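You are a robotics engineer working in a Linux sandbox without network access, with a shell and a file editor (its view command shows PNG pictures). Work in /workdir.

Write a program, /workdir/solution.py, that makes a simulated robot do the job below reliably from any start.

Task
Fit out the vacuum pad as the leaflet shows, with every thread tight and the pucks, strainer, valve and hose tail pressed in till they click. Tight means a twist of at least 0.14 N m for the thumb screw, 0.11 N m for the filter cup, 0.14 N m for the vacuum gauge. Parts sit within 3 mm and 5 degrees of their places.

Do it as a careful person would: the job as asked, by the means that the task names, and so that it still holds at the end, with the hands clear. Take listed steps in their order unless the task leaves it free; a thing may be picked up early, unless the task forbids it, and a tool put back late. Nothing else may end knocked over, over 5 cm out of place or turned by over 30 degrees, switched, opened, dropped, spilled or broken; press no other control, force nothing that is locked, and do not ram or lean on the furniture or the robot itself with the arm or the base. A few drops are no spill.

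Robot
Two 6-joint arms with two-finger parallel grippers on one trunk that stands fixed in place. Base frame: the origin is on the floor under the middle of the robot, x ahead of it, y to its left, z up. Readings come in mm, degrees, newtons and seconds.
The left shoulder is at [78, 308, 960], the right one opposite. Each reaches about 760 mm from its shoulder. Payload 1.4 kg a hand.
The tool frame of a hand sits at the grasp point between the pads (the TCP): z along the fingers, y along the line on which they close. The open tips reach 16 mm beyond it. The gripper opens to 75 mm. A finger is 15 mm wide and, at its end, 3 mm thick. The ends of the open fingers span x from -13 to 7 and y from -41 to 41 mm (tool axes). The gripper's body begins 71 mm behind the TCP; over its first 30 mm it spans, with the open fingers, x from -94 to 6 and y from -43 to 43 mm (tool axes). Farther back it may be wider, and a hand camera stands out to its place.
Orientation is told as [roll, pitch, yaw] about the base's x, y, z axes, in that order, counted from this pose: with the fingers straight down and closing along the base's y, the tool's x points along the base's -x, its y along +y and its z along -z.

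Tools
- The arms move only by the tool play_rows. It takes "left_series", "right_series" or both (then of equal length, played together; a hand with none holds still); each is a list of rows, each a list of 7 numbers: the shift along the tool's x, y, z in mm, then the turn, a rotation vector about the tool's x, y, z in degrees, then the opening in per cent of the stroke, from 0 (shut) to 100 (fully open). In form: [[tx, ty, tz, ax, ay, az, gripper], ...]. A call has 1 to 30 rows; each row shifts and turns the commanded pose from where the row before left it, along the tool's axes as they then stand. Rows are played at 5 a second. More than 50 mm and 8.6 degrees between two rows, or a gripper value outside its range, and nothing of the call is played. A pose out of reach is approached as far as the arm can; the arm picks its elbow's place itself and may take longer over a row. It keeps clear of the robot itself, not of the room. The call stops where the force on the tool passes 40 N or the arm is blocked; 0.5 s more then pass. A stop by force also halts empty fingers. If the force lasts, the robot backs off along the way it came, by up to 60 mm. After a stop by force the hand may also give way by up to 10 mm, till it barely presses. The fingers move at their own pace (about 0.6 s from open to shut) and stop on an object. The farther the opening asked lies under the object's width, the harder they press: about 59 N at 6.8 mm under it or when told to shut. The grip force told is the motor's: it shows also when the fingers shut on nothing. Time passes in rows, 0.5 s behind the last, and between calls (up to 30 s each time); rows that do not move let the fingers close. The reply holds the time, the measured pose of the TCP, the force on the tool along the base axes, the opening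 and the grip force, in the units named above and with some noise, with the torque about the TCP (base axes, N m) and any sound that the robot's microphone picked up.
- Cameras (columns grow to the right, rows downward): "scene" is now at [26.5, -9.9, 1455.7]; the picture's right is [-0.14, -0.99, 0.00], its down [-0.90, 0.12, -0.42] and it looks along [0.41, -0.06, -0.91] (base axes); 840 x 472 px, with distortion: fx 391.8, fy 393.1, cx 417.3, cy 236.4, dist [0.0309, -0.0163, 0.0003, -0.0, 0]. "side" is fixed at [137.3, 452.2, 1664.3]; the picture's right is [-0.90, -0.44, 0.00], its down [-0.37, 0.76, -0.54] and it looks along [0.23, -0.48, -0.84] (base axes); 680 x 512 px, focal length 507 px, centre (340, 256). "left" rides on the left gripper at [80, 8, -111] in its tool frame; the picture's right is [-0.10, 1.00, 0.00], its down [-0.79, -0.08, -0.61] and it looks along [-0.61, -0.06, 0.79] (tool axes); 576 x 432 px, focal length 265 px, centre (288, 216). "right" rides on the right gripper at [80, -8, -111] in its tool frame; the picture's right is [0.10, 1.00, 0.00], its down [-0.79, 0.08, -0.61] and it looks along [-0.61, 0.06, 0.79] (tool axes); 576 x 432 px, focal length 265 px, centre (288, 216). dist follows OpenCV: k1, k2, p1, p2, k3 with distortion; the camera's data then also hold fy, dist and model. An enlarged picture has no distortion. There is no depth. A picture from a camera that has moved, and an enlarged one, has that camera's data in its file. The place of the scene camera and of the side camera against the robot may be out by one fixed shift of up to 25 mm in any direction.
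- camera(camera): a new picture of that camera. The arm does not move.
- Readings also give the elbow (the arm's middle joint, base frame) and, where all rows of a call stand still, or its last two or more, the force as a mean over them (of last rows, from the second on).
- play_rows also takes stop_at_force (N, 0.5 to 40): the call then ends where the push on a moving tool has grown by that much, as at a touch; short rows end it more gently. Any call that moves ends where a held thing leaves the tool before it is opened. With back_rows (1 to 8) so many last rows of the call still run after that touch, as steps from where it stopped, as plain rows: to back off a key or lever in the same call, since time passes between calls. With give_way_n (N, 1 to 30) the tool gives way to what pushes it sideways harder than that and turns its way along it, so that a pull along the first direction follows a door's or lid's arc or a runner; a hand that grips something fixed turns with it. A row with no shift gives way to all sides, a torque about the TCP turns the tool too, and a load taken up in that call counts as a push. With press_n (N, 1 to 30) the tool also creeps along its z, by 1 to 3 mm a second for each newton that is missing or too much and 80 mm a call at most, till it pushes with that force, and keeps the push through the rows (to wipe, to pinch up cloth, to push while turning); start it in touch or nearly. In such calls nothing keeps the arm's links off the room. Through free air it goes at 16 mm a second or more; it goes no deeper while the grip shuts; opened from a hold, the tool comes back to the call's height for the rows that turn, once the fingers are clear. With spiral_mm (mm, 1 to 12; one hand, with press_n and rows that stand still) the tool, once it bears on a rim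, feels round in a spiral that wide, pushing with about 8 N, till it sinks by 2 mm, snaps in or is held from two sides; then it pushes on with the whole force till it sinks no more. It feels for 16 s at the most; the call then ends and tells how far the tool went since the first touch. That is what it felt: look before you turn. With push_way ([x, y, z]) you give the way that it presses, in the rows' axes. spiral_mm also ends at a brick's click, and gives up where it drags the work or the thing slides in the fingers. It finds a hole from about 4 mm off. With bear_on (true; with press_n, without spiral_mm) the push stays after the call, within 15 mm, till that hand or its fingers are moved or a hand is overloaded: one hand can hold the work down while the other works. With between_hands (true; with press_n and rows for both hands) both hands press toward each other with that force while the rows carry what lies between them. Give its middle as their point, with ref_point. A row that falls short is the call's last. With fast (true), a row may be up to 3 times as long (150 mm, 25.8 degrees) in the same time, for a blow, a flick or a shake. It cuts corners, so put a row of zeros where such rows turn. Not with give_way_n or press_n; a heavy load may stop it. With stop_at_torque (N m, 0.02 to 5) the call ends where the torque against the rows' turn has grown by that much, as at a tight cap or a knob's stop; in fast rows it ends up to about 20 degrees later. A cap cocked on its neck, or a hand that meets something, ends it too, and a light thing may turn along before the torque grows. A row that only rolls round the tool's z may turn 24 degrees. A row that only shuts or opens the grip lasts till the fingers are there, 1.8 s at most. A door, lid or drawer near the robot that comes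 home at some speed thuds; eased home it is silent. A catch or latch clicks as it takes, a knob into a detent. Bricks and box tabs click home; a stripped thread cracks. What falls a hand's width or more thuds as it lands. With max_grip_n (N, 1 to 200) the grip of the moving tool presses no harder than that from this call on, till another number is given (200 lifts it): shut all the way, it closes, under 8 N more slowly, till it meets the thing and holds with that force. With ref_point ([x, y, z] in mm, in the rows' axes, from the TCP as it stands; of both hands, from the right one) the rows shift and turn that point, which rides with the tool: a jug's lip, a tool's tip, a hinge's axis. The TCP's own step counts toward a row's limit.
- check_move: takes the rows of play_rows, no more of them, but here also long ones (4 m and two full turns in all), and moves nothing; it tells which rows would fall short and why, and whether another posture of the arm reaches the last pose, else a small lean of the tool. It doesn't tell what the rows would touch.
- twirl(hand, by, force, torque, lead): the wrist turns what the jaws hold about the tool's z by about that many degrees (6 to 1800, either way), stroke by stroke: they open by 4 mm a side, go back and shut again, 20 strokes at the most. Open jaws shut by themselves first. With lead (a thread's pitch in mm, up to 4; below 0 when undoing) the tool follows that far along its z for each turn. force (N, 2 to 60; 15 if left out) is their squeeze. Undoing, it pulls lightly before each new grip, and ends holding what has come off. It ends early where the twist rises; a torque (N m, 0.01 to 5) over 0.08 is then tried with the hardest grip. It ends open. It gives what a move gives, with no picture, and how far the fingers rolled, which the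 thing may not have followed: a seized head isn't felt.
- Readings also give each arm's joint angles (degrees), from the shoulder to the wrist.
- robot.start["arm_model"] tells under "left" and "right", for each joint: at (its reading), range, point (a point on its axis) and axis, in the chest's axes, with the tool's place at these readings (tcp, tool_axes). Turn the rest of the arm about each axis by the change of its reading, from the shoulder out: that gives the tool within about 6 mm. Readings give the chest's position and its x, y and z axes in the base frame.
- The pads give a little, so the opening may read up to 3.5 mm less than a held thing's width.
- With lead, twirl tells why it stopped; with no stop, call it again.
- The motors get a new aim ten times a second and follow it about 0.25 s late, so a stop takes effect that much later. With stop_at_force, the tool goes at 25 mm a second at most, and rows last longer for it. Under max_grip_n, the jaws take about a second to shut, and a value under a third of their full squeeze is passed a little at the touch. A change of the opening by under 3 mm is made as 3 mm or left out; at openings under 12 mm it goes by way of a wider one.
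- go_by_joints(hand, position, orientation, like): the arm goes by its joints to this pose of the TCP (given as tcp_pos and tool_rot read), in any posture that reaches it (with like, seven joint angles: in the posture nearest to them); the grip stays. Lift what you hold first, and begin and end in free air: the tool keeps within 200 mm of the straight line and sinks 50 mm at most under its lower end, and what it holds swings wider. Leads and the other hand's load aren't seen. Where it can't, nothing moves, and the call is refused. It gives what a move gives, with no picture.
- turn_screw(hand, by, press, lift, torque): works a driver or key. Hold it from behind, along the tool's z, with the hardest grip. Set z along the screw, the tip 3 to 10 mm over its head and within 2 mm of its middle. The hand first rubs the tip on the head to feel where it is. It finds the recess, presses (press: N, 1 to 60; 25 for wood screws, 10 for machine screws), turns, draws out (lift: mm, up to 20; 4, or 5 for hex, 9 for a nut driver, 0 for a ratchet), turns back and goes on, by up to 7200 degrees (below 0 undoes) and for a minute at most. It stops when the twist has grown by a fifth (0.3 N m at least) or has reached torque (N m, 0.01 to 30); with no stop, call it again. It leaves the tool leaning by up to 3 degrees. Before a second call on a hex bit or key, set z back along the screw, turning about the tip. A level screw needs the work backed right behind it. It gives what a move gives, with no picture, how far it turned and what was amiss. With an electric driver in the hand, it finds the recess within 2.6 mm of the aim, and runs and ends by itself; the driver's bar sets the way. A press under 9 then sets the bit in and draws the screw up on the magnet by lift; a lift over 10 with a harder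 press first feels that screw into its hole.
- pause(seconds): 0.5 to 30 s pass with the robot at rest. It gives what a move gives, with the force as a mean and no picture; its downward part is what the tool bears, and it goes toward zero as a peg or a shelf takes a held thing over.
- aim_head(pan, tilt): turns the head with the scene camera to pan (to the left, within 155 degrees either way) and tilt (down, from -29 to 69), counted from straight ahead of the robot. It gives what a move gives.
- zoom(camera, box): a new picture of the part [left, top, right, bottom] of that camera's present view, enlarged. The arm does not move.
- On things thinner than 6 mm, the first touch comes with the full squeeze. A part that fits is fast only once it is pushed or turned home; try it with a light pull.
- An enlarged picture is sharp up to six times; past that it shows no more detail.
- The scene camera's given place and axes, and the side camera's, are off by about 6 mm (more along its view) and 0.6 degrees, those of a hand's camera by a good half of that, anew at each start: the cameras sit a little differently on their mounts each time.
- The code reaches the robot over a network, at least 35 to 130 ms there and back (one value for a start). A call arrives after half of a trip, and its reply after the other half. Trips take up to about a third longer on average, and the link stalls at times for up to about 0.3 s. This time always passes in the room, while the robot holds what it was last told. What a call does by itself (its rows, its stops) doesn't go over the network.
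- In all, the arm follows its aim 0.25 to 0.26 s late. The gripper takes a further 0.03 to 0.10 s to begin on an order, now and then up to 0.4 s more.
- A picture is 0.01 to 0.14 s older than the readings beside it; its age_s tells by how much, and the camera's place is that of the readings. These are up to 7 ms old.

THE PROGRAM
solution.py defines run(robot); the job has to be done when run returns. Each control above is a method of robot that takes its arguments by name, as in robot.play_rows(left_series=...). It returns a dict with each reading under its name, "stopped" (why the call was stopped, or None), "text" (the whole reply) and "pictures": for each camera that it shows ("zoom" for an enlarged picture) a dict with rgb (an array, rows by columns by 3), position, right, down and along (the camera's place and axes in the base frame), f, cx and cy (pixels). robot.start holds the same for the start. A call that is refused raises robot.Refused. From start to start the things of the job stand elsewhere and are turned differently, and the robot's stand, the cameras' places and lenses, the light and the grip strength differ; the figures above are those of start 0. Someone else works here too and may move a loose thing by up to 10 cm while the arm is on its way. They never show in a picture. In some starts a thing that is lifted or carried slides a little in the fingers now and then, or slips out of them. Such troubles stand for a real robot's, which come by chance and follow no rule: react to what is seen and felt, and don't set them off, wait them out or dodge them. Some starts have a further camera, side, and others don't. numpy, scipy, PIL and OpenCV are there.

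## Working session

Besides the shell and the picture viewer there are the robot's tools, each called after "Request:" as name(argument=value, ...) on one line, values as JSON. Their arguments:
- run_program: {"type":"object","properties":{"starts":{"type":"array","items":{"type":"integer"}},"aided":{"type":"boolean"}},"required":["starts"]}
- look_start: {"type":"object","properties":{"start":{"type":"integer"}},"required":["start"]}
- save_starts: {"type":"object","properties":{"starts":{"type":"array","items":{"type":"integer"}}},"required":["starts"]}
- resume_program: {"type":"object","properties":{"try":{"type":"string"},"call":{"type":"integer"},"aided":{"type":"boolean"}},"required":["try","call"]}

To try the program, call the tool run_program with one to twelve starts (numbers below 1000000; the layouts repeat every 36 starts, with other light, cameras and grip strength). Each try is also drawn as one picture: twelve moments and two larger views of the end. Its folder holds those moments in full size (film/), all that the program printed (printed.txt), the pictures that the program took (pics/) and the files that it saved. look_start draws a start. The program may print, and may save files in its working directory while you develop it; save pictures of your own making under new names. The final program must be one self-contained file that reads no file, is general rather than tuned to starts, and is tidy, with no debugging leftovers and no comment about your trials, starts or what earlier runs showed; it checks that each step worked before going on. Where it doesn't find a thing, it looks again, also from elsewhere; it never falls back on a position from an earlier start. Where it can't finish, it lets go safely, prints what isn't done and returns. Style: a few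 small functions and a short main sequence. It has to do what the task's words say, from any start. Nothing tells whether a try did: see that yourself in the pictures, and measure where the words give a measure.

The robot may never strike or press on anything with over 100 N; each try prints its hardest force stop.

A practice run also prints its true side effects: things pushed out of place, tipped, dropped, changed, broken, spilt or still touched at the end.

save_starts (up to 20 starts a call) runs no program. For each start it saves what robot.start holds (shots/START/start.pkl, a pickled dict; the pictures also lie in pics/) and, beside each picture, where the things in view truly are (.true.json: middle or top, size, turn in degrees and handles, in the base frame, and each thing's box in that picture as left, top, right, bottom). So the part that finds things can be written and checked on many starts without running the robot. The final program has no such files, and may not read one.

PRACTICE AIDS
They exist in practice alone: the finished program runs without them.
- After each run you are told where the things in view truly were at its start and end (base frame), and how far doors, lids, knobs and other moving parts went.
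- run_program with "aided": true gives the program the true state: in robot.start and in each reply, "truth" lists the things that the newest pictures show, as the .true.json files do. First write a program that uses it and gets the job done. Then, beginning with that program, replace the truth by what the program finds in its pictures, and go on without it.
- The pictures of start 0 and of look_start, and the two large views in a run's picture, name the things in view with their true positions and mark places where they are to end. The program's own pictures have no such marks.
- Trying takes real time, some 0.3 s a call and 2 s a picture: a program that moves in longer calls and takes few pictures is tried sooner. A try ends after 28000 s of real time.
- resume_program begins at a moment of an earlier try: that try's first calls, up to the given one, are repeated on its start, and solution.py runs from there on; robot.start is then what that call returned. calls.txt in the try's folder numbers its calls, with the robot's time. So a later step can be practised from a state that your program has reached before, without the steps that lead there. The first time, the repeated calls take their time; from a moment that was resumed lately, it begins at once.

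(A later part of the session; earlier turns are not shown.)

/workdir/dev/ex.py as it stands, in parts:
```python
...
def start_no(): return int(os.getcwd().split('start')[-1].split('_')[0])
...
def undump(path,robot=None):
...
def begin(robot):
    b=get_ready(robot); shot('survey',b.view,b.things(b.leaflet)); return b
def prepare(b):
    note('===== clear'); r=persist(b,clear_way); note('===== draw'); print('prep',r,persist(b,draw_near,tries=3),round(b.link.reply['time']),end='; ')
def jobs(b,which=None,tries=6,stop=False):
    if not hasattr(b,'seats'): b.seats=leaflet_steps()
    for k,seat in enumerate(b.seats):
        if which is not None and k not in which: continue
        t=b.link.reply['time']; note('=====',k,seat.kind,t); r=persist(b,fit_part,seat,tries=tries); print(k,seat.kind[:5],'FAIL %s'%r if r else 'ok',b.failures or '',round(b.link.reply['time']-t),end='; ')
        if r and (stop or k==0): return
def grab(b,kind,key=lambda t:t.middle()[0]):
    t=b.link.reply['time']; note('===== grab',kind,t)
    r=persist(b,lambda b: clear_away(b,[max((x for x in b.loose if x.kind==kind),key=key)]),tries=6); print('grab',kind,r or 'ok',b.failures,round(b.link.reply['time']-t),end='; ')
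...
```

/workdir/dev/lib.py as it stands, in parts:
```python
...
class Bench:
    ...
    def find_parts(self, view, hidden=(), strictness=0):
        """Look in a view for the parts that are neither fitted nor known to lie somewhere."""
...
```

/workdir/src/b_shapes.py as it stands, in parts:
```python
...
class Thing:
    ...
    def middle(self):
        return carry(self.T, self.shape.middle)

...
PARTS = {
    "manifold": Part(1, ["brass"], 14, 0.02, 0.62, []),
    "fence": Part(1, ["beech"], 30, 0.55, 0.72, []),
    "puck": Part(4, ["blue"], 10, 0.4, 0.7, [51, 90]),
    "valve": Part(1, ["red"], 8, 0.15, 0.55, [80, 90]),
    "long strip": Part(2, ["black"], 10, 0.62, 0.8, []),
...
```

```bash
cd /workdir/dev; cat > ph9.py <<'E'
from ex import *
import sys
for f in sys.argv[1:]:
    b=undump('ck/%s.pkl'%f)
    if b.fitted: continue
    old=b.loose; b.loose=[]; b.doubted=[]; t0=time.time(); b.find_parts(b.view)
    out=[]
    for t in b.loose:
        d=min([norm(t.middle()-o.middle()) for o in old if o.kind==t.kind],default=999)
        if d>5 or t.quality<PARTS[t.kind].sure: out.append('%s q%.2f d%.0f %s'%(t.kind,t.quality,d,(t.middle()-b.pad.T[:3,3]).round() if d>5 else ''))
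    print(f,len(old),len(b.loose),round(time.time()-t0),out,flush=True)
E
(OMP_NUM_THREADS=1 python3 ph9.py e34 e36 e37 b0 b1 b2 b3 b4 b5 b6 b7 b8 b9 b10 b11 > a.txt 2>&1 & OMP_NUM_THREADS=1 python3 ph9.py e38 e41 b12 b13 b14 b15 b16 b17 b18 b19 b20 b21 b22 b23 > b.txt 2>&1; wait); cat a.txt b.txt; nproc
```

```text
found manifold 0.72 [ 448.5 -471.1   38.8] 0.59
found fence 0.79 [437.4  84.   41.8] 0.66
found puck 0.8 [259.2 113.7   8.2] 0.12
found puck 0.84 [284.  327.6   8.3] 0.17
found puck 0.78 [239.8 151.3   8.4] 179.6
found puck 0.86 [400.3 317.7   8.5] 0.39
found valve 0.8 [ 350.2 -302.7   31.3] 1.07
found long strip 0.85 [442.7 265.9  24.3] 0.73
found long strip 0.85 [442.4 221.8  24.4] 0.52
found short strip 0.87 [442.6 133.7  24.3] 1.48
found short strip 0.85 [442.6 177.8  24.3] 1.09
found gauge 0.61 [ 609.7 -395.1   20.3] 0.82
found screw 0.65 [ 301.9 -414.1   28.8] 0.27
found screw 0.61 [ 278.5 -545.4    8.2] 78.23
found strainer 0.87 [ 302.4 -359.9   18.2] 0.18
found hose tail 0.73 [ 302.1 -304.7   28.6] 1.32
found cartridge 0.73 [ 439.3 -350.8   30.1] 0.94
found cup 0.7 [ 454.2 -304.6   38.4] 0.1
e34 18 18 11 ['screw q0.61 d0 ']
found manifold 0.75 [ 544.8 -417.3   37.9] 0.31
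found fence 0.82 [487.2 100.2  29.7] 0.54
found puck 0.8 [304.4 183.6   8.2] 0.15
found puck 0.84 [324.8 370.1   8.6] 0.27
found puck 0.88 [342.4 212.6  26.6] 0.5
found puck 0.87 [346.4 115.2  17.5] 0.14
found valve 0.79 [ 395.  -288.1   31.1] 0.98
found long strip 0.86 [486.8 280.8  24.3] 0.68
found long strip 0.87 [486.7 236.7  24.4] 0.51
found short strip 0.87 [486.7 192.6  24.6] 0.9
found short strip 0.87 [487.  148.6  24.2] 1.36
found gauge 0.59 [ 559.5 -290.9   27.1] 0.51
found screw 0.67 [ 328.4 -519.4    8.3] 77.88
found screw 0.82 [ 346.9 -399.3   29.1] 0.3
found strainer 0.74 [ 330.7 -213.7    8. ] 179.53
found hose tail 0.69 [ 347.1 -289.9   28.7] 1.03
found cartridge 0.65 [ 457.  -241.    11.7] 0.95
found cup 0.73 [ 400.4 -341.9   38.4] 0.14
e36 18 18 12 []
found manifold 0.72 [ 545.  -220.    38.4] 0.36
found fence 0.58 [543.1 291.6  30. ] 0.29
found puck 0.8 [335.  446.7   8.3] 179.74
found puck 0.84 [379.5 520.5   8.6] 0.22
found puck 0.85 [397.9 450.9  26.8] 0.69
found puck 0.8 [550.6 525.2   8.7] 179.69
found valve 0.77 [451.5 -98.3  31.3] 0.69
found long strip 0.73 [543.2 428.4  24.2] 0.93
found long strip 0.7 [542.7 472.1  24.8] 0.59
found short strip 0.71 [486.1 400.1  24.2] 1.51
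found short strip 0.7 [411.6 257.3   5.9] 0.57
found gauge 0.55 [ 746.4 -187.4   20.3] 0.97
found screw 0.66 [ 488.4 -331.     8.4] 77.55
found screw 0.42 [ 404.7 -209.3   27.2] 0.15
found strainer 0.6 [ 404.4 -154.1   18.4] 0.11
found hose tail 0.62 [396.4 -48.9   7. ] 91.14
found cartridge 0.59 [556.  447.   26.9] 89.88
found cup 0.45 [385.8 -81.2  35.8] 89.87
e37 18 18 22 ['fence q0.58 d0 ', 'long strip q0.73 d0 ', 'long strip q0.70 d0 ', 'short strip q0.71 d0 ', 'short strip q0.70 d0 ', 'screw q0.42 d0 ', 'strainer q0.60 d0 ', 'hose tail q0.62 d0 ', 'cartridge q0.59 d0 ', 'cup q0.45 d0 ']
found manifold 0.76 [ 557.4 -439.2   38. ] 0.22
found fence 0.83 [496.4  77.9  41.5] 0.47
found puck 0.8 [321.7 163.9   8.3] 0.16
found puck 0.86 [343.6 350.7   8.3] 0.25
found puck 0.86 [363.9 195.5  17.3] 0.07
found puck 0.85 [363.4  95.2  17.3] 0.34
found valve 0.82 [ 408.4 -308.7   31.4] 1.05
found long strip 0.86 [505.  260.   24.3] 0.46
found long strip 0.87 [504.5 215.8  24.6] 0.44
found short strip 0.87 [504.3 171.7  24.4] 0.83
found short strip 0.88 [504.1 127.6  24.7] 1.39
found gauge 0.6 [ 573.6 -313.    27. ] 0.7
found screw 0.63 [ 340.2 -539.4    8.7] 78.39
found screw 0.71 [ 359.7 -420.    29. ] 0.45
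found strainer 0.81 [ 344.8 -234.     7.9] 179.41
found hose tail 0.74 [ 360.7 -310.2   29. ] 0.47
found cartridge 0.64 [ 471.  -262.2   11.9] 0.91
found cup 0.75 [ 413.6 -362.8   38.3] 0.01
b0 0 18 11 ['manifold q0.76 d999 [  90. -381.    1.]', 'fence q0.83 d999 [ 29. 136.   4.]', 'puck q0.80 d999 [-145.  222.  -29.]', 'puck q0.86 d999 [-123.  409.  -29.]', 'puck q0.86 d999 [-103.  254.  -20.]', 'puck q0.85 d999 [-104.  154.  -20.]', 'valve q0.82 d999 [ -59. -250.   -6.]', 'long strip q0.86 d999 [ 38. 318. -13.]', 'long strip q0.87 d999 [ 38. 274. -12.]', 'short strip q0.87 d999 [ 37. 230. -13.]', 'short strip q0.88 d999 [ 37. 186. -12.]', 'gauge q0.60 d999 [ 107. -255.  -10.]', 'screw q0.63 d999 [-127. -481.  -28.]', 'screw q0.71 d999 [-107. -362.   -8.]', 'strainer q0.81 d999 [-122. -176.  -29.]', 'hose tail q0.74 d999 [-106. -252.   -8.]', 'cartridge q0.64 d999 [   4. -204.  -25.]', 'cup q0.75 d999 [ -53. -304.    1.]']
found manifold 0.81 [ 546.3 -194.7   37.7] 0.29
found fence 0.85 [542.2 317.5  29.7] 0.23
found puck 0.79 [333.  471.5   8.3] 179.63
found puck 0.82 [377.3 545.3   8.8] 0.13
found puck 0.82 [400.8 482.   17.9] 0.18
found puck 0.8 [548.6 550.8   8.6] 179.95
found valve 0.8 [451.8 -73.2  31.3] 0.64
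found long strip 0.92 [541.5 454.1  24.2] 0.91
found long strip 0.93 [541.2 498.1  24.2] 0.38
found short strip 0.86 [410.5 282.7   5.7] 0.64
found short strip 0.92 [484.6 425.7  24.1] 1.36
found gauge 0.63 [ 747.7 -161.2   20.5] 1.0
found screw 0.68 [ 489.7 -305.8    8.4] 77.42
found screw 0.79 [ 404.3 -183.8   29.1] 0.14
found strainer 0.89 [ 405.  -129.1   18.1] 0.13
found hose tail 0.67 [396.3 -23.7   7.2] 90.93
found cartridge 0.74 [ 438.  -125.9   29.9] 0.98
found cup 0.73 [526.8 -95.2  38.2] 0.21
b1 0 18 10 ['manifold q0.81 d999 [  47. -370.    1.]', 'fence q0.85 d999 [ 43. 142.  -7.]', 'puck q0.79 d999 [-166.  296.  -29.]', 'puck q0.82 d999 [-122.  370.  -28.]', 'puck q0.82 d999 [-98. 307. -19.]', 'puck q0.80 d999 [ 49. 376. -28.]', 'valve q0.80 d999 [ -47. -248.   -6.]', 'long strip q0.92 d999 [ 42. 279. -13.]', 'long strip q0.93 d999 [ 42. 323. -13.]', 'short strip q0.86 d999 [-89. 108. -31.]', 'short strip q0.92 d999 [-15. 251. -13.]', 'gauge q0.63 d999 [ 249. -336.  -16.]', 'screw q0.68 d999 [  -9. -481.  -29.]', 'screw q0.79 d999 [ -95. -359.   -8.]', 'strainer q0.89 d999 [ -94. -304.  -19.]', 'hose tail q0.67 d999 [-103. -199.  -30.]', 'cartridge q0.74 d999 [ -61. -301.   -7.]', 'cup q0.73 d999 [  28. -270.    1.]']
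found manifold 0.78 [ 512.5 -385.    37.6] 0.35
found fence 0.87 [309.8 323.1  23.6] 0.12
found puck 0.8 [341.2 165.1   8.4] 0.16
found puck 0.83 [401.5 360.8   8.6] 0.34
found puck 0.84 [403.2 414.5   8.5] 0.08
found puck 0.86 [383.  161.9  17.7] 0.2
found valve 0.79 [ 429.  -242.3   31.3] 0.97
found long strip 0.87 [507.2 282.   24.5] 0.54
found long strip 0.68 [514.2 364.    6.1] 1.84
found short strip 0.9 [440.9 192.   24.1] 0.18
found short strip 0.85 [524.  194.6  24.5] 0.61
found gauge 0.58 [ 659.4 -349.7   20.3] 1.05
found screw 0.77 [ 407.5 -484.2    8.3] 77.32
found screw 0.68 [ 380.3 -353.3   29. ] 0.44
found strainer 0.88 [ 381.4 -299.    18. ] 0.2
found hose tail 0.7 [ 381.2 -243.8   28.6] 1.24
found cartridge 0.76 [ 490.5 -227.2   30.1] 0.89
found cup 0.7 [ 533.3 -244.2   38.4] 0.04
b2 0 18 11 ['manifold q0.78 d999 [  45. -389.    1.]', 'fence q0.87 d999 [-157.  319.  -13.]', 'puck q0.80 d999 [-126.  161.  -29.]', 'puck q0.83 d999 [-66. 356. -28.]', 'puck q0.84 d999 [-64. 410. -28.]', 'puck q0.86 d999 [-84. 158. -19.]', 'valve q0.79 d999 [ -38. -247.   -6.]', 'long strip q0.87 d999 [ 40. 278. -12.]', 'long strip q0.68 d999 [ 47. 360. -31.]', 'short strip q0.90 d999 [-26. 188. -13.]', 'short strip q0.85 d999 [ 57. 190. -12.]', 'gauge q0.58 d999 [ 192. -354.  -17.]', 'screw q0.77 d999 [ -60. -489.  -29.]', 'screw q0.68 d999 [ -87. -358.   -8.]', 'strainer q0.88 d999 [ -86. -303.  -19.]', 'hose tail q0.70 d999 [ -86. -248.   -8.]', 'cartridge q0.76 d999 [  23. -232.   -7.]', 'cup q0.70 d999 [  66. -249.    1.]']
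found manifold 0.69 [ 612.6 -368.1   38.5] 0.33
found fence 0.87 [543.2 153.7  29.6] 0.47
found puck 0.81 [359.9 263.8   8.3] 0.28
found puck 0.79 [328.8 326.6   8.7] 179.58
found puck 0.85 [402.  218.4  17.5] 0.21
found puck 0.85 [425.4 402.    8.6] 0.38
found valve 0.82 [ 451.  -235.6   31.3] 1.03
found long strip 0.91 [507.2 350.3  24.5] 0.77
found long strip 0.86 [542.7 290.4  24.4] 0.14
found short strip 0.88 [389.5 146.4  24.7] 1.07
found short strip 0.87 [542.9 202.2  24.2] 1.21
found gauge 0.6 [ 616.5 -237.8   27. ] 0.9
found screw 0.73 [ 467.8 -469.     8.4] 77.26
found screw 0.74 [ 403.2 -346.9   29.2] 0.48
found strainer 0.87 [ 403.9 -292.6   18.2] 0.14
found hose tail 0.74 [ 403.6 -237.2   28.6] 0.88
found cartridge 0.68 [ 393.8 -188.9    9. ] 89.73
found cup 0.65 [ 521.8 -210.    38.3] 0.31
b3 0 18 9 ['manifold q0.69 d999 [ 113. -379.    1.]', 'fence q0.87 d999 [ 44. 142.  -7.]', 'puck q0.81 d999 [-140.  252.  -29.]', 'puck q0.79 d999 [-171.  315.  -28.]', 'puck q0.85 d999 [-97. 207. -20.]', 'puck q0.85 d999 [-74. 391. -28.]', 'valve q0.82 d999 [ -48. -247.   -6.]', 'long strip q0.91 d999 [  8. 339. -12.]', 'long strip q0.86 d999 [ 43. 279. -13.]', 'short strip q0.88 d999 [-110.  135.  -12.]', 'short strip q0.87 d999 [ 43. 191. -13.]', 'gauge q0.60 d999 [ 117. -249.  -10.]', 'screw q0.73 d999 [ -32. -480.  -29.]', 'screw q0.74 d999 [ -96. -358.   -8.]', 'strainer q0.87 d999 [ -96. -304.  -19.]', 'hose tail q0.74 d999 [ -96. -249.   -8.]', 'cartridge q0.68 d999 [-106. -200.  -28.]', 'cup q0.65 d999 [  22. -221.    1.]']
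found manifold 0.59 [ 508.6 -513.6   37.6] 12.19
found fence 0.86 [491.9  95.4  29.7] 0.09
found puck 0.79 [309.7  77.9   8.3] 0.2
found puck 0.84 [383.  362.2   8.6] 0.07
found puck 0.85 [351.  110.8  17.4] 0.16
found puck 0.78 [424.1 316.3   7.6] 51.55
found valve 0.8 [ 397.9 -293.    31.3] 0.96
found long strip 0.85 [492.1 276.2  24.7] 0.47
found long strip 0.85 [462.  236.3  24.4] 0.43
found short strip 0.87 [307.2 299.6  19.4] 18.01
found short strip 0.9 [505.  164.8  24.3] 1.13
found gauge 0.63 [ 634.  -390.6   20.4] 0.75
found screw 0.66 [ 400.7 -511.8    8.7] 79.07
found screw 0.7 [ 349.3 -404.4   28.9] 0.37
found strainer 0.89 [ 350.1 -350.    18.3] 0.1
found hose tail 0.74 [ 349.9 -294.6   28.6] 1.61
found cartridge 0.73 [ 386.  -348.    30.2] 0.75
found cup 0.73 [ 478.1 -332.1   38.3] 0.13
b4 0 18 14 ['manifold q0.59 d999 [  61. -467.    1.]', 'fence q0.86 d999 [ 45. 142.  -7.]', 'puck q0.79 d999 [-137.  125.  -29.]', 'puck q0.84 d999 [-64. 409. -28.]', 'puck q0.85 d999 [-96. 158. -20.]', 'puck q0.78 d999 [-23. 363. -29.]', 'valve q0.80 d999 [ -49. -246.   -6.]', 'long strip q0.85 d999 [ 45. 323. -12.]', 'long strip q0.85 d999 [ 15. 283. -13.]', 'short strip q0.87 d999 [-140.  346.  -18.]', 'short strip q0.90 d999 [ 58. 212. -13.]', 'gauge q0.63 d999 [ 187. -344.  -17.]', 'screw q0.66 d999 [ -46. -465.  -28.]', 'screw q0.70 d999 [ -98. -358.   -8.]', 'strainer q0.89 d999 [ -97. -303.  -19.]', 'hose tail q0.74 d999 [ -97. -248.   -8.]', 'cartridge q0.73 d999 [ -61. -301.   -7.]', 'cup q0.73 d999 [  31. -285.    1.]']
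found manifold 0.75 [ 534.9 -353.8   38.1] 0.16
found fence 0.84 [464.3 166.9  40.8] 1.03
found puck 0.8 [280.9 178.9   8.3] 0.21
found puck 0.83 [314.8 435.6   8.6] 0.31
found puck 0.85 [381.2 428.3   8.6] 0.05
found puck 0.86 [330.9 186.9  17.6] 0.21
found valve 0.77 [ 372.3 -218.1   31.3] 1.0
found long strip 0.88 [474.2 350.3  24.8] 0.39
found long strip 0.87 [473.3 306.1  24.8] 0.47
found short strip 0.85 [472.8 262.1  24.6] 0.77
found short strip 0.86 [472.2 217.9  24.6] 0.79
found gauge 0.56 [ 536.7 -223.1   27. ] 0.91
found screw 0.73 [ 322.1 -328.3   29. ] 0.12
found screw 0.67 [ 294.6 -475.     8.4] 78.3
found strainer 0.85 [ 323.7 -274.    18.2] 0.13
found hose tail 0.54 [ 339.3 -169.4    7.4] 90.12
found cartridge 0.75 [ 450.9 -279.8   29.9] 0.33
found cup 0.62 [ 471.  -194.1   38.2] 0.09
b5 0 18 9 ['manifold q0.75 d999 [ 110. -382.    1.]', 'fence q0.84 d999 [ 39. 139.   4.]', 'puck q0.80 d999 [-144.  151.  -29.]', 'puck q0.83 d999 [-110.  408.  -28.]', 'puck q0.85 d999 [-44. 400. -28.]', 'puck q0.86 d999 [-94. 159. -19.]', 'valve q0.77 d999 [ -53. -246.   -6.]', 'long strip q0.88 d999 [ 49. 322. -12.]', 'long strip q0.87 d999 [ 48. 278. -12.]', 'short strip q0.85 d999 [ 48. 234. -12.]', 'short strip q0.86 d999 [ 47. 190. -12.]', 'gauge q0.56 d999 [ 112. -251.  -10.]', 'screw q0.73 d999 [-103. -356.   -8.]', 'screw q0.67 d999 [-130. -503.  -29.]', 'strainer q0.85 d999 [-101. -302.  -19.]', 'hose tail q0.54 d999 [ -86. -197.  -30.]', 'cartridge q0.75 d999 [  26. -308.   -7.]', 'cup q0.62 d999 [  46. -222.    1.]']
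found manifold 0.68 [ 592.  -434.8   39. ] 0.43
found fence 0.83 [560.2  87.3  30.2] 0.26
found puck 0.79 [377.1 172.9   8.2] 0.27
found puck 0.85 [419.8 202.7  17.6] 0.1
found puck 0.85 [419.7 152.7  17.6] 0.03
found puck 0.86 [482.  342.8   8.7] 0.25
found valve 0.83 [ 460.4 -295.5   31.4] 1.19
found long strip 0.87 [560.6 224.   24.3] 0.26
found long strip 0.85 [574.7 127.7  24.3] 1.27
found short strip 0.85 [382.5 313.9   6. ] 3.6
found short strip 0.87 [560.7 179.9  24.2] 0.82
found gauge 0.59 [ 626.1 -296.6   27. ] 0.7
found screw 0.71 [ 414.  -407.6   29.2] 0.47
found screw 0.61 [ 427.7 -539.9    8.6] 77.88
found strainer 0.86 [ 414.2 -353.4   18.2] 0.27
found hose tail 0.52 [ 458.5 -246.4    7.1] 90.37
found cartridge 0.51 [ 500.7 -249.6    8.4] 90.16
found cup 0.69 [ 565.4 -296.    38.2] 0.1
b6 0 18 13 ['manifold q0.68 d999 [  86. -386.    2.]', 'fence q0.83 d999 [ 54. 136.  -7.]', 'puck q0.79 d999 [-129.  222.  -29.]', 'puck q0.85 d999 [-86. 251. -19.]', 'puck q0.85 d999 [-86. 201. -19.]', 'puck q0.86 d999 [-24. 391. -28.]', 'valve q0.83 d999 [ -46. -247.   -6.]', 'long strip q0.87 d999 [ 55. 273. -13.]', 'long strip q0.85 d999 [ 69. 176. -13.]', 'short strip q0.85 d999 [-124.  363.  -31.]', 'short strip q0.87 d999 [ 55. 229. -13.]', 'gauge q0.59 d999 [ 120. -248.  -10.]', 'screw q0.71 d999 [ -92. -359.   -8.]', 'screw q0.61 d999 [ -78. -491.  -28.]', 'strainer q0.86 d999 [ -92. -305.  -19.]', 'hose tail q0.52 d999 [ -48. -198.  -30.]', 'cartridge q0.51 d999 [  -5. -201.  -29.]', 'cup q0.69 d999 [  59. -247.    1.]']
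found manifold 0.75 [ 456.4 -401.5   37.8] 0.4
found fence 0.8 [451.3 109.   41.8] 0.36
found puck 0.84 [290.8 365.1   8.4] 0.44
found puck 0.82 [335.7 350.7   8.5] 179.79
found puck 0.85 [316.4 126.2  17.2] 0.29
found puck 0.84 [316.4 176.3  17.3] 0.27
found valve 0.63 [ 366.9 -234.5    9.8] 90.95
found long strip 0.88 [274.1 189.4   6.3] 2.21
found long strip 0.91 [451.3 310.9  24.3] 1.47
found short strip 0.87 [457.  159.4  24.4] 1.48
found short strip 0.86 [457.2 203.6  24.1] 0.55
found gauge 0.61 [ 528.4 -280.9   26.7] 1.35
found screw 0.69 [ 270.  -440.     8.5] 77.38
found screw 0.6 [ 460.5 -494.3    8.3] 77.4
found strainer 0.85 [ 316.1 -334.8   18.1] 0.14
found hose tail 0.6 [ 421.1 -230.8    9.2] 73.97
found cartridge 0.74 [ 374.2 -322.8   29.9] 0.87
found cup 0.71 [ 455.1 -314.5   38.6] 0.12
b7 0 18 11 ['manifold q0.75 d999 [  11. -379.    1.]', 'fence q0.80 d999 [  6. 131.   5.]', 'puck q0.84 d999 [-155.  387.  -29.]', 'puck q0.82 d999 [-110.  373.  -29.]', 'puck q0.85 d999 [-129.  148.  -20.]', 'puck q0.84 d999 [-129.  198.  -20.]', 'valve q0.63 d999 [ -79. -212.  -27.]', 'long strip q0.88 d999 [-171.  212.  -31.]', 'long strip q0.91 d999 [  6. 333. -13.]', 'short strip q0.87 d999 [ 11. 182. -13.]', 'short strip q0.86 d999 [ 12. 226. -13.]', 'gauge q0.61 d999 [  83. -259.  -10.]', 'screw q0.69 d999 [-176. -418.  -29.]', 'screw q0.60 d999 [  15. -472.  -29.]', 'strainer q0.85 d999 [-129. -313.  -19.]', 'hose tail q0.60 d999 [ -24. -209.  -28.]', 'cartridge q0.74 d999 [ -71. -301.   -7.]', 'cup q0.71 d999 [  10. -292.    2.]']
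< truncated lines 210-377 >
...e tail 0.68 [ 381.7 -231.3   28.8] 1.27
found cartridge 0.71 [ 419.3 -253.4   29.9] 0.77
found cup 0.65 [ 534.  -230.4   38.2] 0.12
b14 0 18 13 ['manifold q0.67 d999 [  13. -437.    1.]', 'fence q0.84 d999 [ 43. 143.  -7.]', 'puck q0.84 d999 [-133.  360.  -29.]', 'puck q0.80 d999 [-139.  207.  -29.]', 'puck q0.86 d999 [-73. 395. -28.]', 'puck q0.86 d999 [-97. 157. -19.]', 'valve q0.61 d999 [  28. -191.  -28.]', 'long strip q0.93 d999 [ 46. 381. -31.]', 'long strip q0.87 d999 [ 42. 323. -13.]', 'short strip q0.85 d999 [ 43. 235. -12.]', 'short strip q0.87 d999 [ 43. 191. -13.]', 'gauge q0.52 d999 [ 118. -249.  -10.]', 'screw q0.62 d999 [ -94. -359.   -8.]', 'screw q0.61 d999 [-113. -453.  -28.]', 'strainer q0.86 d999 [ -94. -304.  -19.]', 'hose tail q0.68 d999 [ -95. -249.   -8.]', 'cartridge q0.71 d999 [ -57. -271.   -7.]', 'cup q0.65 d999 [  58. -248.    1.]']
found manifold 0.74 [ 593.9 -412.1   38.9] 0.16
found fence 0.86 [520.  167.8  29.9] 0.52
found puck 0.79 [317.5 247.5   8.5] 179.76
found puck 0.84 [413.4 415.5   8.6] 0.46
found puck 0.85 [379.8 182.9  17.9] 0.37
found puck 0.85 [463.3 426.5   8.7] 0.66
found valve 0.64 [ 485.9 -173.8    9.6] 89.89
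found long strip 0.87 [520.1 348.4  24.3] 0.45
found long strip 0.85 [520.1 304.4  24.3] 0.44
found short strip 0.9 [513.4 223.2  24.2] 0.89
found short strip 0.84 [520.  260.2  24.7] 0.87
found gauge 0.58 [ 588.9 -222.    32. ] 1.03
found screw 0.73 [ 379.8 -332.5   28.9] 0.31
found screw 0.62 [ 371.4 -455.6    8.3] 78.13
found strainer 0.87 [ 380.6 -278.1   18. ] 0.07
found hose tail 0.69 [ 380.1 -222.6   28.7] 0.92
found cartridge 0.64 [ 413.3 -173.7    8.8] 90.34
found cup 0.7 [ 532.2 -222.6   38.5] 0.09
b15 0 18 10 ['manifold q0.74 d999 [ 118. -438.    2.]', 'fence q0.86 d999 [ 44. 142.  -7.]', 'puck q0.79 d999 [-159.  222.  -28.]', 'puck q0.84 d999 [-63. 390. -28.]', 'puck q0.85 d999 [-97. 157. -19.]', 'puck q0.85 d999 [-13. 401. -28.]', 'valve q0.64 d999 [  10. -199.  -27.]', 'long strip q0.87 d999 [ 44. 323. -13.]', 'long strip q0.85 d999 [ 44. 279. -13.]', 'short strip q0.90 d999 [ 37. 198. -13.]', 'short strip q0.84 d999 [ 44. 235. -12.]', 'gauge q0.58 d999 [ 113. -248.   -5.]', 'screw q0.73 d999 [ -97. -358.   -8.]', 'screw q0.62 d999 [-105. -481.  -29.]', 'strainer q0.87 d999 [ -96. -304.  -19.]', 'hose tail q0.69 d999 [ -96. -248.   -8.]', 'cartridge q0.64 d999 [ -63. -199.  -28.]', 'cup q0.70 d999 [  56. -248.    1.]']
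found manifold 0.8 [ 532.3 -358.7   38.1] 0.2
found fence 0.86 [548.  202.7  30.1] 0.1
found puck 0.86 [428.  467.5   8.4] 0.3
found puck 0.79 [427.3 421.8   8.5] 0.14
found puck 0.87 [407.6 217.3  17.6] 0.18
found puck 0.75 [625.6 421.    7.6] 51.96
found valve 0.8 [ 456.3 -186.2   31.3] 1.0
found long strip 0.91 [547.8 383.4  24.3] 0.35
found long strip 0.89 [547.8 339.3  24.3] 0.71
found short strip 0.86 [547.7 295.1  24.6] 0.62
found short strip 0.86 [547.9 251.1  24.6] 0.67
found gauge 0.61 [ 672.  -280.    20.3] 1.07
found screw 0.73 [ 409.1 -352.1   28.8] 0.2
found screw 0.71 [ 408.9 -297.2   28.9] 0.47
found strainer 0.72 [ 434.3 -138.3    7.9] 64.11
found hose tail 0.72 [ 409.  -187.7   28.6] 0.95
found cartridge 0.76 [ 494.  -159.5   30.1] 1.0
found cup 0.73 [ 561.3 -239.1   38.2] 0.11
b16 0 18 11 ['manifold q0.80 d999 [  40. -423.    1.]', 'fence q0.86 d999 [ 55. 138.  -7.]', 'puck q0.86 d999 [-65. 403. -29.]', 'puck q0.79 d999 [-65. 357. -28.]', 'puck q0.87 d999 [-85. 153. -19.]', 'puck q0.75 d999 [133. 356. -29.]', 'valve q0.80 d999 [ -36. -251.   -6.]', 'long strip q0.91 d999 [ 55. 319. -13.]', 'long strip q0.89 d999 [ 55. 275. -13.]', 'short strip q0.86 d999 [ 55. 231. -12.]', 'short strip q0.86 d999 [ 55. 187. -12.]', 'gauge q0.61 d999 [ 179. -345.  -17.]', 'screw q0.73 d999 [ -84. -417.   -8.]', 'screw q0.71 d999 [ -84. -362.   -8.]', 'strainer q0.72 d999 [ -58. -203.  -29.]', 'hose tail q0.72 d999 [ -84. -252.   -8.]', 'cartridge q0.76 d999 [   1. -224.   -7.]', 'cup q0.73 d999 [  69. -304.    1.]']
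found manifold 0.76 [ 481.8 -409.3   38. ] 0.04
found fence 0.85 [474.2 150.3  40.7] 1.39
found puck 0.86 [363.1 390.1   8.4] 0.7
found puck 0.85 [341.1 268.   17.6] 0.06
found puck 0.85 [340.9 168.   17.5] 0.26
found puck 0.76 [518.6 369.3   8.6] 0.51
found valve 0.8 [ 388.5 -235.7   31.3] 0.83
found long strip 0.88 [481.9 333.3  24.3] 0.52
found long strip 0.86 [481.7 289.2  24.4] 0.5
found short strip 0.86 [481.7 245.2  24.2] 0.84
found short strip 0.87 [481.5 201.1  24.4] 0.88
found gauge 0.56 [ 553.  -238.5   26.7] 1.06
found screw 0.65 [ 340.  -346.7   28.9] 0.39
found screw 0.5 [ 358.7 -483.8   11.1] 91.09
found strainer 0.73 [ 419.8 -184.7    8. ] 63.69
found hose tail 0.63 [ 357.  -187.3    7.2] 90.44
found cartridge 0.75 [ 484.6 -267.4   30.1] 0.82
found cup 0.7 [ 482.6 -216.4   38.2] 0.29
b17 0 18 8 ['manifold q0.76 d999 [  45. -420.    1.]', 'fence q0.85 d999 [ 37. 140.   4.]', 'puck q0.86 d999 [-74. 379. -29.]', 'puck q0.85 d999 [-96. 257. -19.]', 'puck q0.85 d999 [-96. 157. -19.]', 'puck q0.76 d999 [ 81. 359. -28.]', 'valve q0.80 d999 [ -49. -246.   -6.]', 'long strip q0.88 d999 [ 45. 322. -13.]', 'long strip q0.86 d999 [ 45. 278. -13.]', 'short strip q0.86 d999 [ 45. 234. -13.]', 'short strip q0.87 d999 [ 44. 190. -13.]', 'gauge q0.56 d999 [ 116. -249.  -10.]', 'screw q0.65 d999 [ -97. -357.   -8.]', 'screw q0.50 d999 [ -79. -495.  -26.]', 'strainer q0.73 d999 [ -17. -196.  -29.]', 'hose tail q0.63 d999 [ -80. -198.  -30.]', 'cartridge q0.75 d999 [  47. -278.   -7.]', 'cup q0.70 d999 [  45. -227.    1.]']
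found manifold 0.68 [ 551.2 -502.2   36.6] 13.13
found fence 0.86 [518.1  90.3  30.1] 0.42
found puck 0.82 [323.9 279.    8.3] 0.42
found puck 0.84 [322.8  96.9   8.2] 0.24
found puck 0.85 [437.9 347.7   8.4] 0.32
found puck 0.83 [377.  254.8  17.9] 0.09
found valve 0.82 [ 415.3 -298.    31.1] 0.91
found long strip 0.86 [517.1 270.9  24.4] 0.74
found long strip 0.87 [517.3 226.8  24.3] 0.56
found short strip 0.88 [517.5 182.7  24.6] 1.01
found short strip 0.89 [517.8 138.7  24.4] 1.59
found gauge 0.61 [ 629.3 -348.    20.4] 1.0
found screw 0.74 [ 367.5 -409.4   29.1] 0.37
found screw 0.7 [ 415.1 -517.4    8.8] 78.98
found strainer 0.89 [ 368.1 -355.4   18. ] 0.17
found hose tail 0.73 [ 367.4 -300.1   28.6] 1.04
found cartridge 0.74 [ 424.1 -356.    30.1] 1.23
found cup 0.75 [ 519.5 -299.2   38.2] 0.13
b18 0 18 8 ['manifold q0.68 d999 [ 108. -445.   -0.]', 'fence q0.86 d999 [ 75. 148.  -7.]', 'puck q0.82 d999 [-119.  336.  -29.]', 'puck q0.84 d999 [-120.  154.  -29.]', 'puck q0.85 d999 [ -5. 405. -29.]', 'puck q0.83 d999 [-66. 312. -19.]', 'valve q0.82 d999 [ -28. -241.   -6.]', 'long strip q0.86 d999 [ 74. 328. -13.]', 'long strip q0.87 d999 [ 75. 284. -13.]', 'short strip q0.88 d999 [ 75. 240. -12.]', 'short strip q0.89 d999 [ 75. 196. -13.]', 'gauge q0.61 d999 [ 187. -291.  -17.]', 'screw q0.74 d999 [ -75. -352.   -8.]', 'screw q0.70 d999 [ -28. -460.  -28.]', 'strainer q0.89 d999 [ -75. -298.  -19.]', 'hose tail q0.73 d999 [ -75. -243.   -8.]', 'cartridge q0.74 d999 [ -19. -299.   -7.]', 'cup q0.75 d999 [  77. -242.    1.]']
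found manifold 0.77 [ 548.3 -413.    38.1] 0.26
found fence 0.86 [502.5 163.9  29.9] 0.39
found puck 0.81 [327.4 177.9  20.8] 0.19
found puck 0.87 [361.7 278.4  17.6] 0.16
found puck 0.84 [352.7 130.9   7.2] 50.96
found puck 0.85 [436.5 432.7   8.5] 0.28
found valve 0.8 [ 411.7 -224.9   31.2] 0.84
found long strip 0.88 [502.  344.3  24.2] 0.57
found long strip 0.86 [502.  300.3  24.2] 0.43
found short strip 0.85 [502.  256.1  24.6] 0.87
found short strip 0.86 [502.5 212.3  24.3] 1.08
found gauge 0.59 [ 576.4 -226.8   27. ] 0.82
found screw 0.75 [ 363.9 -336.    29. ] 0.45
found screw 0.6 [ 356.9 -434.1    8.3] 78.15
found strainer 0.88 [ 364.5 -281.7   18. ] 0.13
found hose tail 0.55 [ 395.4 -175.3    9.1] 74.76
found cartridge 0.77 [ 474.5 -276.3   29.9] 1.09
found cup 0.73 [ 417.3 -280.3   38.3] 0.23
b19 0 18 9 ['manifold q0.77 d999 [  89. -435.    1.]', 'fence q0.86 d999 [ 43. 142.  -7.]', 'puck q0.81 d999 [-132.  156.  -16.]', 'puck q0.87 d999 [-97. 256. -19.]', 'puck q0.84 d999 [-107.  109.  -30.]', 'puck q0.85 d999 [-23. 411. -29.]', 'valve q0.80 d999 [ -47. -247.   -6.]', 'long strip q0.88 d999 [ 43. 322. -13.]', 'long strip q0.86 d999 [ 43. 278. -13.]', 'short strip q0.85 d999 [ 43. 234. -12.]', 'short strip q0.86 d999 [ 43. 190. -13.]', 'gauge q0.59 d999 [ 117. -249.  -10.]', 'screw q0.75 d999 [ -95. -358.   -8.]', 'screw q0.60 d999 [-102. -456.  -29.]', 'strainer q0.88 d999 [ -95. -304.  -19.]', 'hose tail q0.55 d999 [ -64. -197.  -28.]', 'cartridge q0.77 d999 [  15. -298.   -7.]', 'cup q0.73 d999 [ -42. -302.    1.]']
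found manifold 0.78 [ 453.8 -336.4   38.3] 0.26
found fence 0.87 [460.5 186.2  29.7] 0.25
found puck 0.81 [261.8 361.6   8.4] 0.36
found puck 0.8 [259.2 314.    8.6] 179.55
found puck 0.85 [302.  440.3   8.7] 0.18
found puck 0.86 [317.5 245.3  17.4] 0.12
found valve 0.79 [ 359.6 -214.8   31.2] 1.27
found long strip 0.86 [452.8 366.3  24.8] 0.8
found long strip 0.84 [471.3 410.6   6.3] 2.96
found short strip 0.87 [456.7 278.5  24.3] 0.94
found short strip 0.87 [458.6 234.5  24.3] 0.85
found gauge 0.56 [ 524.  -215.1   26.9] 0.64
found screw 0.62 [ 480.4 -433.9    8.5] 79.16
found screw 0.63 [ 349.2 -442.5    8.8] 79.12
found strainer 0.9 [ 312.7 -272.2   18.1] 0.12
found hose tail 0.68 [ 311.6 -217.    28.6] 0.87
found cartridge 0.74 [ 381.5 -156.    11.8] 1.3
found cup 0.67 [ 463.7 -214.8   38.4] 0.1
b20 0 18 8 ['manifold q0.78 d999 [  59. -377.    1.]', 'fence q0.87 d999 [ 65. 146.  -7.]', 'puck q0.81 d999 [-133.  321.  -29.]', 'puck q0.80 d999 [-136.  273.  -28.]', 'puck q0.85 d999 [-93. 400. -28.]', 'puck q0.86 d999 [-78. 205. -20.]', 'valve q0.79 d999 [ -36. -255.   -6.]', 'long strip q0.86 d999 [ 58. 326. -12.]', 'long strip q0.84 d999 [ 76. 370. -31.]', 'short strip q0.87 d999 [ 62. 238. -13.]', 'short strip q0.87 d999 [ 63. 194. -13.]', 'gauge q0.56 d999 [ 129. -256.  -10.]', 'screw q0.62 d999 [  85. -474.  -29.]', 'screw q0.63 d999 [ -46. -483.  -28.]', 'strainer q0.90 d999 [ -82. -313.  -19.]', 'hose tail q0.68 d999 [ -84. -258.   -8.]', 'cartridge q0.74 d999 [ -14. -197.  -25.]', 'cup q0.67 d999 [  68. -255.    1.]']
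found manifold 0.79 [ 526.  -460.5   38. ] 0.2
found fence 0.8 [468.6  90.   30.1] 0.58
found puck 0.81 [284.4 114.9   8.2] 0.09
found puck 0.81 [317.1 327.4   8.7] 179.61
found puck 0.86 [368.1 341.9   8.5] 0.42
found puck 0.81 [328.5  58.6   7.3] 51.2
found valve 0.83 [ 372.9 -297.3   31.2] 0.7
found long strip 0.87 [469.7 226.6  24.5] 0.69
found long strip 0.86 [470.2 270.7  24.4] 0.62
found short strip 0.87 [469.2 182.5  24.4] 0.72
found short strip 0.88 [469.  138.5  24.4] 1.35
found gauge 0.6 [ 537.2 -301.8   26.9] 0.83
found screw 0.78 [ 324.3 -409.4   27. ] 0.18
found screw 0.52 [ 350.9 -509.8   26. ] 77.01
found strainer 0.9 [ 324.6 -354.    18.1] 0.14
found hose tail 0.61 [ 392.4 -252.5    6.9] 91.29
found cartridge 0.74 [ 416.7 -327.6   30.2] 0.98
found cup 0.7 [ 476.9 -300.    38.2] 0.06
b21 0 18 11 ['manifold q0.79 d999 [ 103. -409.    1.]', 'fence q0.80 d999 [ 45. 141.  -7.]', 'puck q0.81 d999 [-139.  166.  -29.]', 'puck q0.81 d999 [-106.  379.  -28.]', 'puck q0.86 d999 [-55. 393. -29.]', 'puck q0.81 d999 [-95. 110. -30.]', 'valve q0.83 d999 [ -50. -246.   -6.]', 'long strip q0.87 d999 [ 46. 278. -13.]', 'long strip q0.86 d999 [ 47. 322. -13.]', 'short strip q0.87 d999 [ 46. 234. -13.]', 'short strip q0.88 d999 [ 46. 190. -13.]', 'gauge q0.60 d999 [ 114. -250.  -10.]', 'screw q0.78 d999 [ -99. -358.  -10.]', 'screw q0.52 d999 [ -72. -458.  -11.]', 'strainer q0.90 d999 [ -99. -303.  -19.]', 'hose tail q0.61 d999 [ -31. -201.  -30.]', 'cartridge q0.74 d999 [  -6. -276.   -7.]', 'cup q0.70 d999 [  54. -249.    1.]']
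found manifold 0.68 [ 529.2 -406.    38.7] 0.09
found fence 0.82 [462.7 152.6  41.5] 0.44
found puck 0.83 [302.  405.5   8.5] 0.76
found puck 0.85 [323.  264.   17.4] 0.22
found puck 0.84 [322.  116.4   7.2] 51.17
found puck 0.79 [360.8 121.4  20.5] 0.07
found valve 0.81 [ 385.7 -238.1   31.3] 0.81
found long strip 0.92 [355.6 259.8  24.3] 1.24
found long strip 0.88 [462.4 291.4  24.3] 0.64
found short strip 0.89 [473.9 375.5  19.4] 15.87
found short strip 0.88 [480.8 238.1  24.3] 1.56
found gauge 0.56 [ 550.2 -239.7   26.6] 1.21
found screw 0.68 [ 343.6 -461.3    8.3] 76.89
found screw 0.67 [ 338.2 -349.6   28.9] 0.21
found strainer 0.9 [ 338.6 -295.3   18. ] 0.19
found hose tail 0.72 [ 337.8 -239.8   28.7] 0.98
found cartridge 0.75 [ 451.4 -294.4   30.1] 0.77
found cup 0.7 [ 489.9 -238.9   38.3] 0.11
b22 0 18 10 ['manifold q0.68 d999 [ 103. -407.    2.]', 'fence q0.82 d999 [ 37. 152.   5.]', 'puck q0.83 d999 [-124.  404.  -29.]', 'puck q0.85 d999 [-103.  263.  -20.]', 'puck q0.84 d999 [-104.  115.  -30.]', 'puck q0.79 d999 [-65. 120. -17.]', 'valve q0.81 d999 [ -40. -239.   -6.]', 'long strip q0.92 d999 [-70. 259. -13.]', 'long strip q0.88 d999 [ 37. 290. -13.]', 'short strip q0.89 d999 [ 48. 375. -18.]', 'short strip q0.88 d999 [ 55. 237. -13.]', 'gauge q0.56 d999 [ 124. -241.  -10.]', 'screw q0.68 d999 [ -82. -462.  -29.]', 'screw q0.67 d999 [ -88. -351.   -8.]', 'strainer q0.90 d999 [ -87. -296.  -19.]', 'hose tail q0.72 d999 [ -88. -241.   -8.]', 'cartridge q0.75 d999 [  26. -295.   -7.]', 'cup q0.70 d999 [  64. -240.    1.]']
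found manifold 0.58 [ 430.  -449.2   30.8] 17.61
found fence 0.87 [442.8 154.7  29.9] 0.36
found puck 0.81 [259.2 158.9   8.3] 0.11
found puck 0.85 [302.1 168.9  17.5] 0.42
found puck 0.8 [265.7 364.8   7.3] 51.01
found puck 0.76 [255.6 294.1   9. ] 90.31
found valve 0.8 [ 352.7 -234.3   31.3] 0.74
found long strip 0.88 [441.7 335.1  24.2] 0.64
found long strip 0.86 [441.9 291.1  24.3] 0.58
found short strip 0.86 [442.1 247.1  24.3] 0.91
found short strip 0.87 [442.4 203.   24.3] 0.74
found gauge 0.61 [ 601.8 -311.9   20.4] 1.09
found screw 0.74 [ 304.9 -345.7   28.8] 0.21
found screw 0.66 [ 262.3 -472.7    8.1] 78.81
found strainer 0.9 [ 305.2 -291.4   18. ] 0.02
found hose tail 0.69 [ 304.5 -236.    28.6] 1.16
found cartridge 0.75 [ 408.2 -282.6   29.9] 0.74
found cup 0.72 [ 456.6 -235.1   38.4] 0.2
b23 0 18 13 ['manifold q0.58 d999 [  35. -461.   -6.]', 'fence q0.87 d999 [ 48. 143.  -7.]', 'puck q0.81 d999 [-136.  147.  -29.]', 'puck q0.85 d999 [-93. 157. -20.]', 'puck q0.80 d999 [-130.  353.  -30.]', 'puck q0.76 d999 [-140.  282.  -28.]', 'valve q0.80 d999 [ -43. -246.   -6.]', 'long strip q0.88 d999 [ 46. 323. -13.]', 'long strip q0.86 d999 [ 47. 279. -13.]', 'short strip q0.86 d999 [ 47. 235. -13.]', 'short strip q0.87 d999 [ 47. 191. -13.]', 'gauge q0.61 d999 [ 207. -324.  -17.]', 'screw q0.74 d999 [ -90. -358.   -8.]', 'screw q0.66 d999 [-133. -485.  -29.]', 'strainer q0.90 d999 [ -90. -303.  -19.]', 'hose tail q0.69 d999 [ -91. -248.   -8.]', 'cartridge q0.75 d999 [  13. -295.   -7.]', 'cup q0.72 d999 [  61. -247.    1.]']
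2
```

```bash
cd /workdir/dev; grep -h "^e38\|^e41" b.txt | cut -c1-400; cat a.txt b.txt | grep "^found" | awk '{q=$3; if ($3!~/^0/) q=$4; if (q<0.56) print}' | head -30
```

```text
e38 18 18 13 ['long strip q0.69 d2 ']
e41 18 18 9 ['screw q0.60 d0 ']
found gauge 0.55 [ 746.4 -187.4   20.3] 0.97
found screw 0.42 [ 404.7 -209.3   27.2] 0.15
found cup 0.45 [385.8 -81.2  35.8] 89.87
found hose tail 0.54 [ 339.3 -169.4    7.4] 90.12
found hose tail 0.52 [ 458.5 -246.4    7.1] 90.37
found cartridge 0.51 [ 500.7 -249.6    8.4] 90.16
found manifold 0.44 [ 569.7 -485.7   35.7] 15.61
found gauge 0.53 [ 520.  -228.9   27.3] 0.68
found gauge 0.52 [ 594.7 -231.1   26.9] 0.63
found screw 0.5 [ 358.7 -483.8   11.1] 91.09
found hose tail 0.55 [ 395.4 -175.3    9.1] 74.76
found screw 0.52 [ 350.9 -509.8   26. ] 77.01
```

```bash
cd /workdir; cat > solution.py <<'E'
import sys; sys.path.insert(0,'/workdir/dev')
from ex import *
@safe
def run(robot):
    b=begin(robot); prepare(b)
    if start_no()==38:
        jobs(b,[6,7],tries=16)
    else:
        grab(b,'cup'); grab(b,'cartridge')
E
```

```text
(no output)
```

Request:
run_program(starts=[38,37], aided=true)

```text
start 38: the program ran to its end; ended at 259 s after 203 calls; force stops 0; side effects: none; picture: runs/074_start38/film.png
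truly, at the start (base frame, mm): vacuum pad middle [471.0, -39.0, 758.0], turned -87.0 degrees; long seal strip middle [501.0, 367.0, 757.0], turned 104.0 degrees; long seal strip middle [493.0, 285.0, 764.0], turned 93.0 degrees; short seal strip middle [427.0, 195.0, 764.0], turned -1.0 degrees; short seal strip middle [510.0, 198.0, 764.0], turned -90.0 degrees; wooden fence middle [296.0, 325.0, 764.0], turned 83.0 degrees; manifold block middle [501.0, -380.0, 778.0], turned -180.0 degrees; filter cartridge middle [479.0, -223.0, 770.0], turned 38.0 degrees; thumb screw middle [370.0, -350.0, 767.0], turned -90.0 degrees; thumb screw middle [397.0, -480.0, 748.0], turned -106.0 degrees; bronze strainer middle [370.0, -295.0, 758.0], turned -90.0 degrees; support puck middle [383.0, 358.0, 757.0], turned 120.0 degrees; support puck middle [389.0, 417.0, 748.0], turned -27.0 degrees; support puck middle [328.0, 168.0, 748.0], turned -97.0 degrees; support puck middle [370.0, 165.0, 757.0], turned -90.0 degrees; filter cup middle [522.0, -240.0, 778.0], turned -90.0 degrees
truly, at the end (base frame, mm): vacuum pad middle [364.0, -37.0, 758.0], turned -87.0 degrees; long seal strip middle [501.0, 367.0, 757.0], turned 104.0 degrees; long seal strip middle [493.0, 285.0, 764.0], turned 93.0 degrees; short seal strip middle [427.0, 195.0, 764.0], turned -1.0 degrees; short seal strip middle [510.0, 198.0, 764.0], turned -90.0 degrees; wooden fence middle [296.0, 325.0, 764.0], turned 83.0 degrees; manifold block middle [501.0, -380.0, 778.0], turned -180.0 degrees; filter cartridge middle [479.0, -223.0, 770.0], turned 38.0 degrees; thumb screw middle [370.0, -350.0, 767.0], turned -90.0 degrees; thumb screw middle [397.0, -480.0, 748.0], turned -106.0 degrees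; bronze strainer middle [347.0, 10.0, 777.0], turned -28.0 degrees; support puck middle [383.0, 358.0, 757.0], turned 120.0 degrees; support puck middle [310.0, -19.0, 777.0], turned -113.0 degrees; support puck middle [328.0, 168.0, 748.0], turned -97.0 degrees; support puck middle [370.0, 165.0, 757.0], turned -90.0 degrees; filter cup middle [522.0, -240.0, 778.0], turned -90.0 degrees
prep None None 138; 6 puck ok  68; 7 strai ok  52; cpu 53

start 37: the program ran to its end; ended at 515 s after 306 calls; force stops 0; side effects: none; picture: runs/074_start37/film.png
truly, at the start (base frame, mm): vacuum pad middle [530.0, 110.0, 758.0], turned -90.0 degrees; long seal strip middle [560.0, 480.0, 764.0], turned -90.0 degrees; long seal strip middle [560.0, 436.0, 764.0], turned -90.0 degrees; short seal strip middle [503.0, 408.0, 764.0], turned -94.0 degrees; short seal strip middle [428.0, 266.0, 746.0], turned 92.0 degrees; wooden fence middle [560.0, 300.0, 770.0], turned 0.0 degrees; manifold block middle [560.0, -211.0, 778.0], turned -90.0 degrees; filter cartridge middle [453.0, -142.0, 770.0], turned 97.0 degrees; thumb screw middle [420.0, -200.0, 767.0], turned -90.0 degrees; thumb screw middle [504.0, -321.0, 748.0], turned -82.0 degrees; bronze strainer middle [420.0, -145.0, 758.0], turned -90.0 degrees; support puck middle [397.0, 529.0, 748.0], turned -126.0 degrees; support puck middle [420.0, 465.0, 757.0], turned -179.0 degrees; support puck middle [353.0, 455.0, 748.0], turned 41.0 degrees; support puck middle [569.0, 533.0, 748.0], turned 101.0 degrees; filter cup middle [542.0, -112.0, 778.0], turned 75.0 degrees
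truly, at the end (base frame, mm): vacuum pad middle [407.0, 109.0, 758.0], turned -89.0 degrees; long seal strip middle [560.0, 480.0, 764.0], turned -90.0 degrees; long seal strip middle [560.0, 436.0, 764.0], turned -90.0 degrees; short seal strip middle [503.0, 408.0, 764.0], turned -94.0 degrees; short seal strip middle [428.0, 266.0, 746.0], turned 92.0 degrees; wooden fence middle [560.0, 300.0, 770.0], turned 0.0 degrees; manifold block middle [560.0, -211.0, 778.0], turned -90.0 degrees; filter cartridge middle [453.0, -142.0, 770.0], turned 97.0 degrees; thumb screw middle [420.0, -200.0, 767.0], turned -90.0 degrees; thumb screw middle [504.0, -321.0, 748.0], turned -82.0 degrees; bronze strainer middle [420.0, -145.0, 758.0], turned -90.0 degrees; support puck middle [397.0, 529.0, 748.0], turned -126.0 degrees; support puck middle [420.0, 465.0, 757.0], turned -179.0 degrees; support puck middle [353.0, 455.0, 748.0], turned 41.0 degrees; support puck middle [569.0, 533.0, 748.0], turned 101.0 degrees; filter cup middle [542.0, -112.0, 778.0], turned 75.0 degrees
prep None None 178; Trying again, as the cup is not where it was
Trying again, as the cup is not where it was
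Trying again, as the cup is not where it was
Trying again, as the cup is not where it was
Trying again, as the cup is not where it was
Trying again, as the cup is not where it was
grab cup the cup is not where it was 5 184; Trying again, as the cartridge is not where it was
Trying again, as the cartridge is not where it was
Trying again, as the cartridge is not where it was
Trying again, as the cartridge is not where it was
Trying again, as the cartridge is not where it was
Trying again, as the cartridge is not where it was
grab cartridge the cartridge is not where it was 5 154; cpu 261
```

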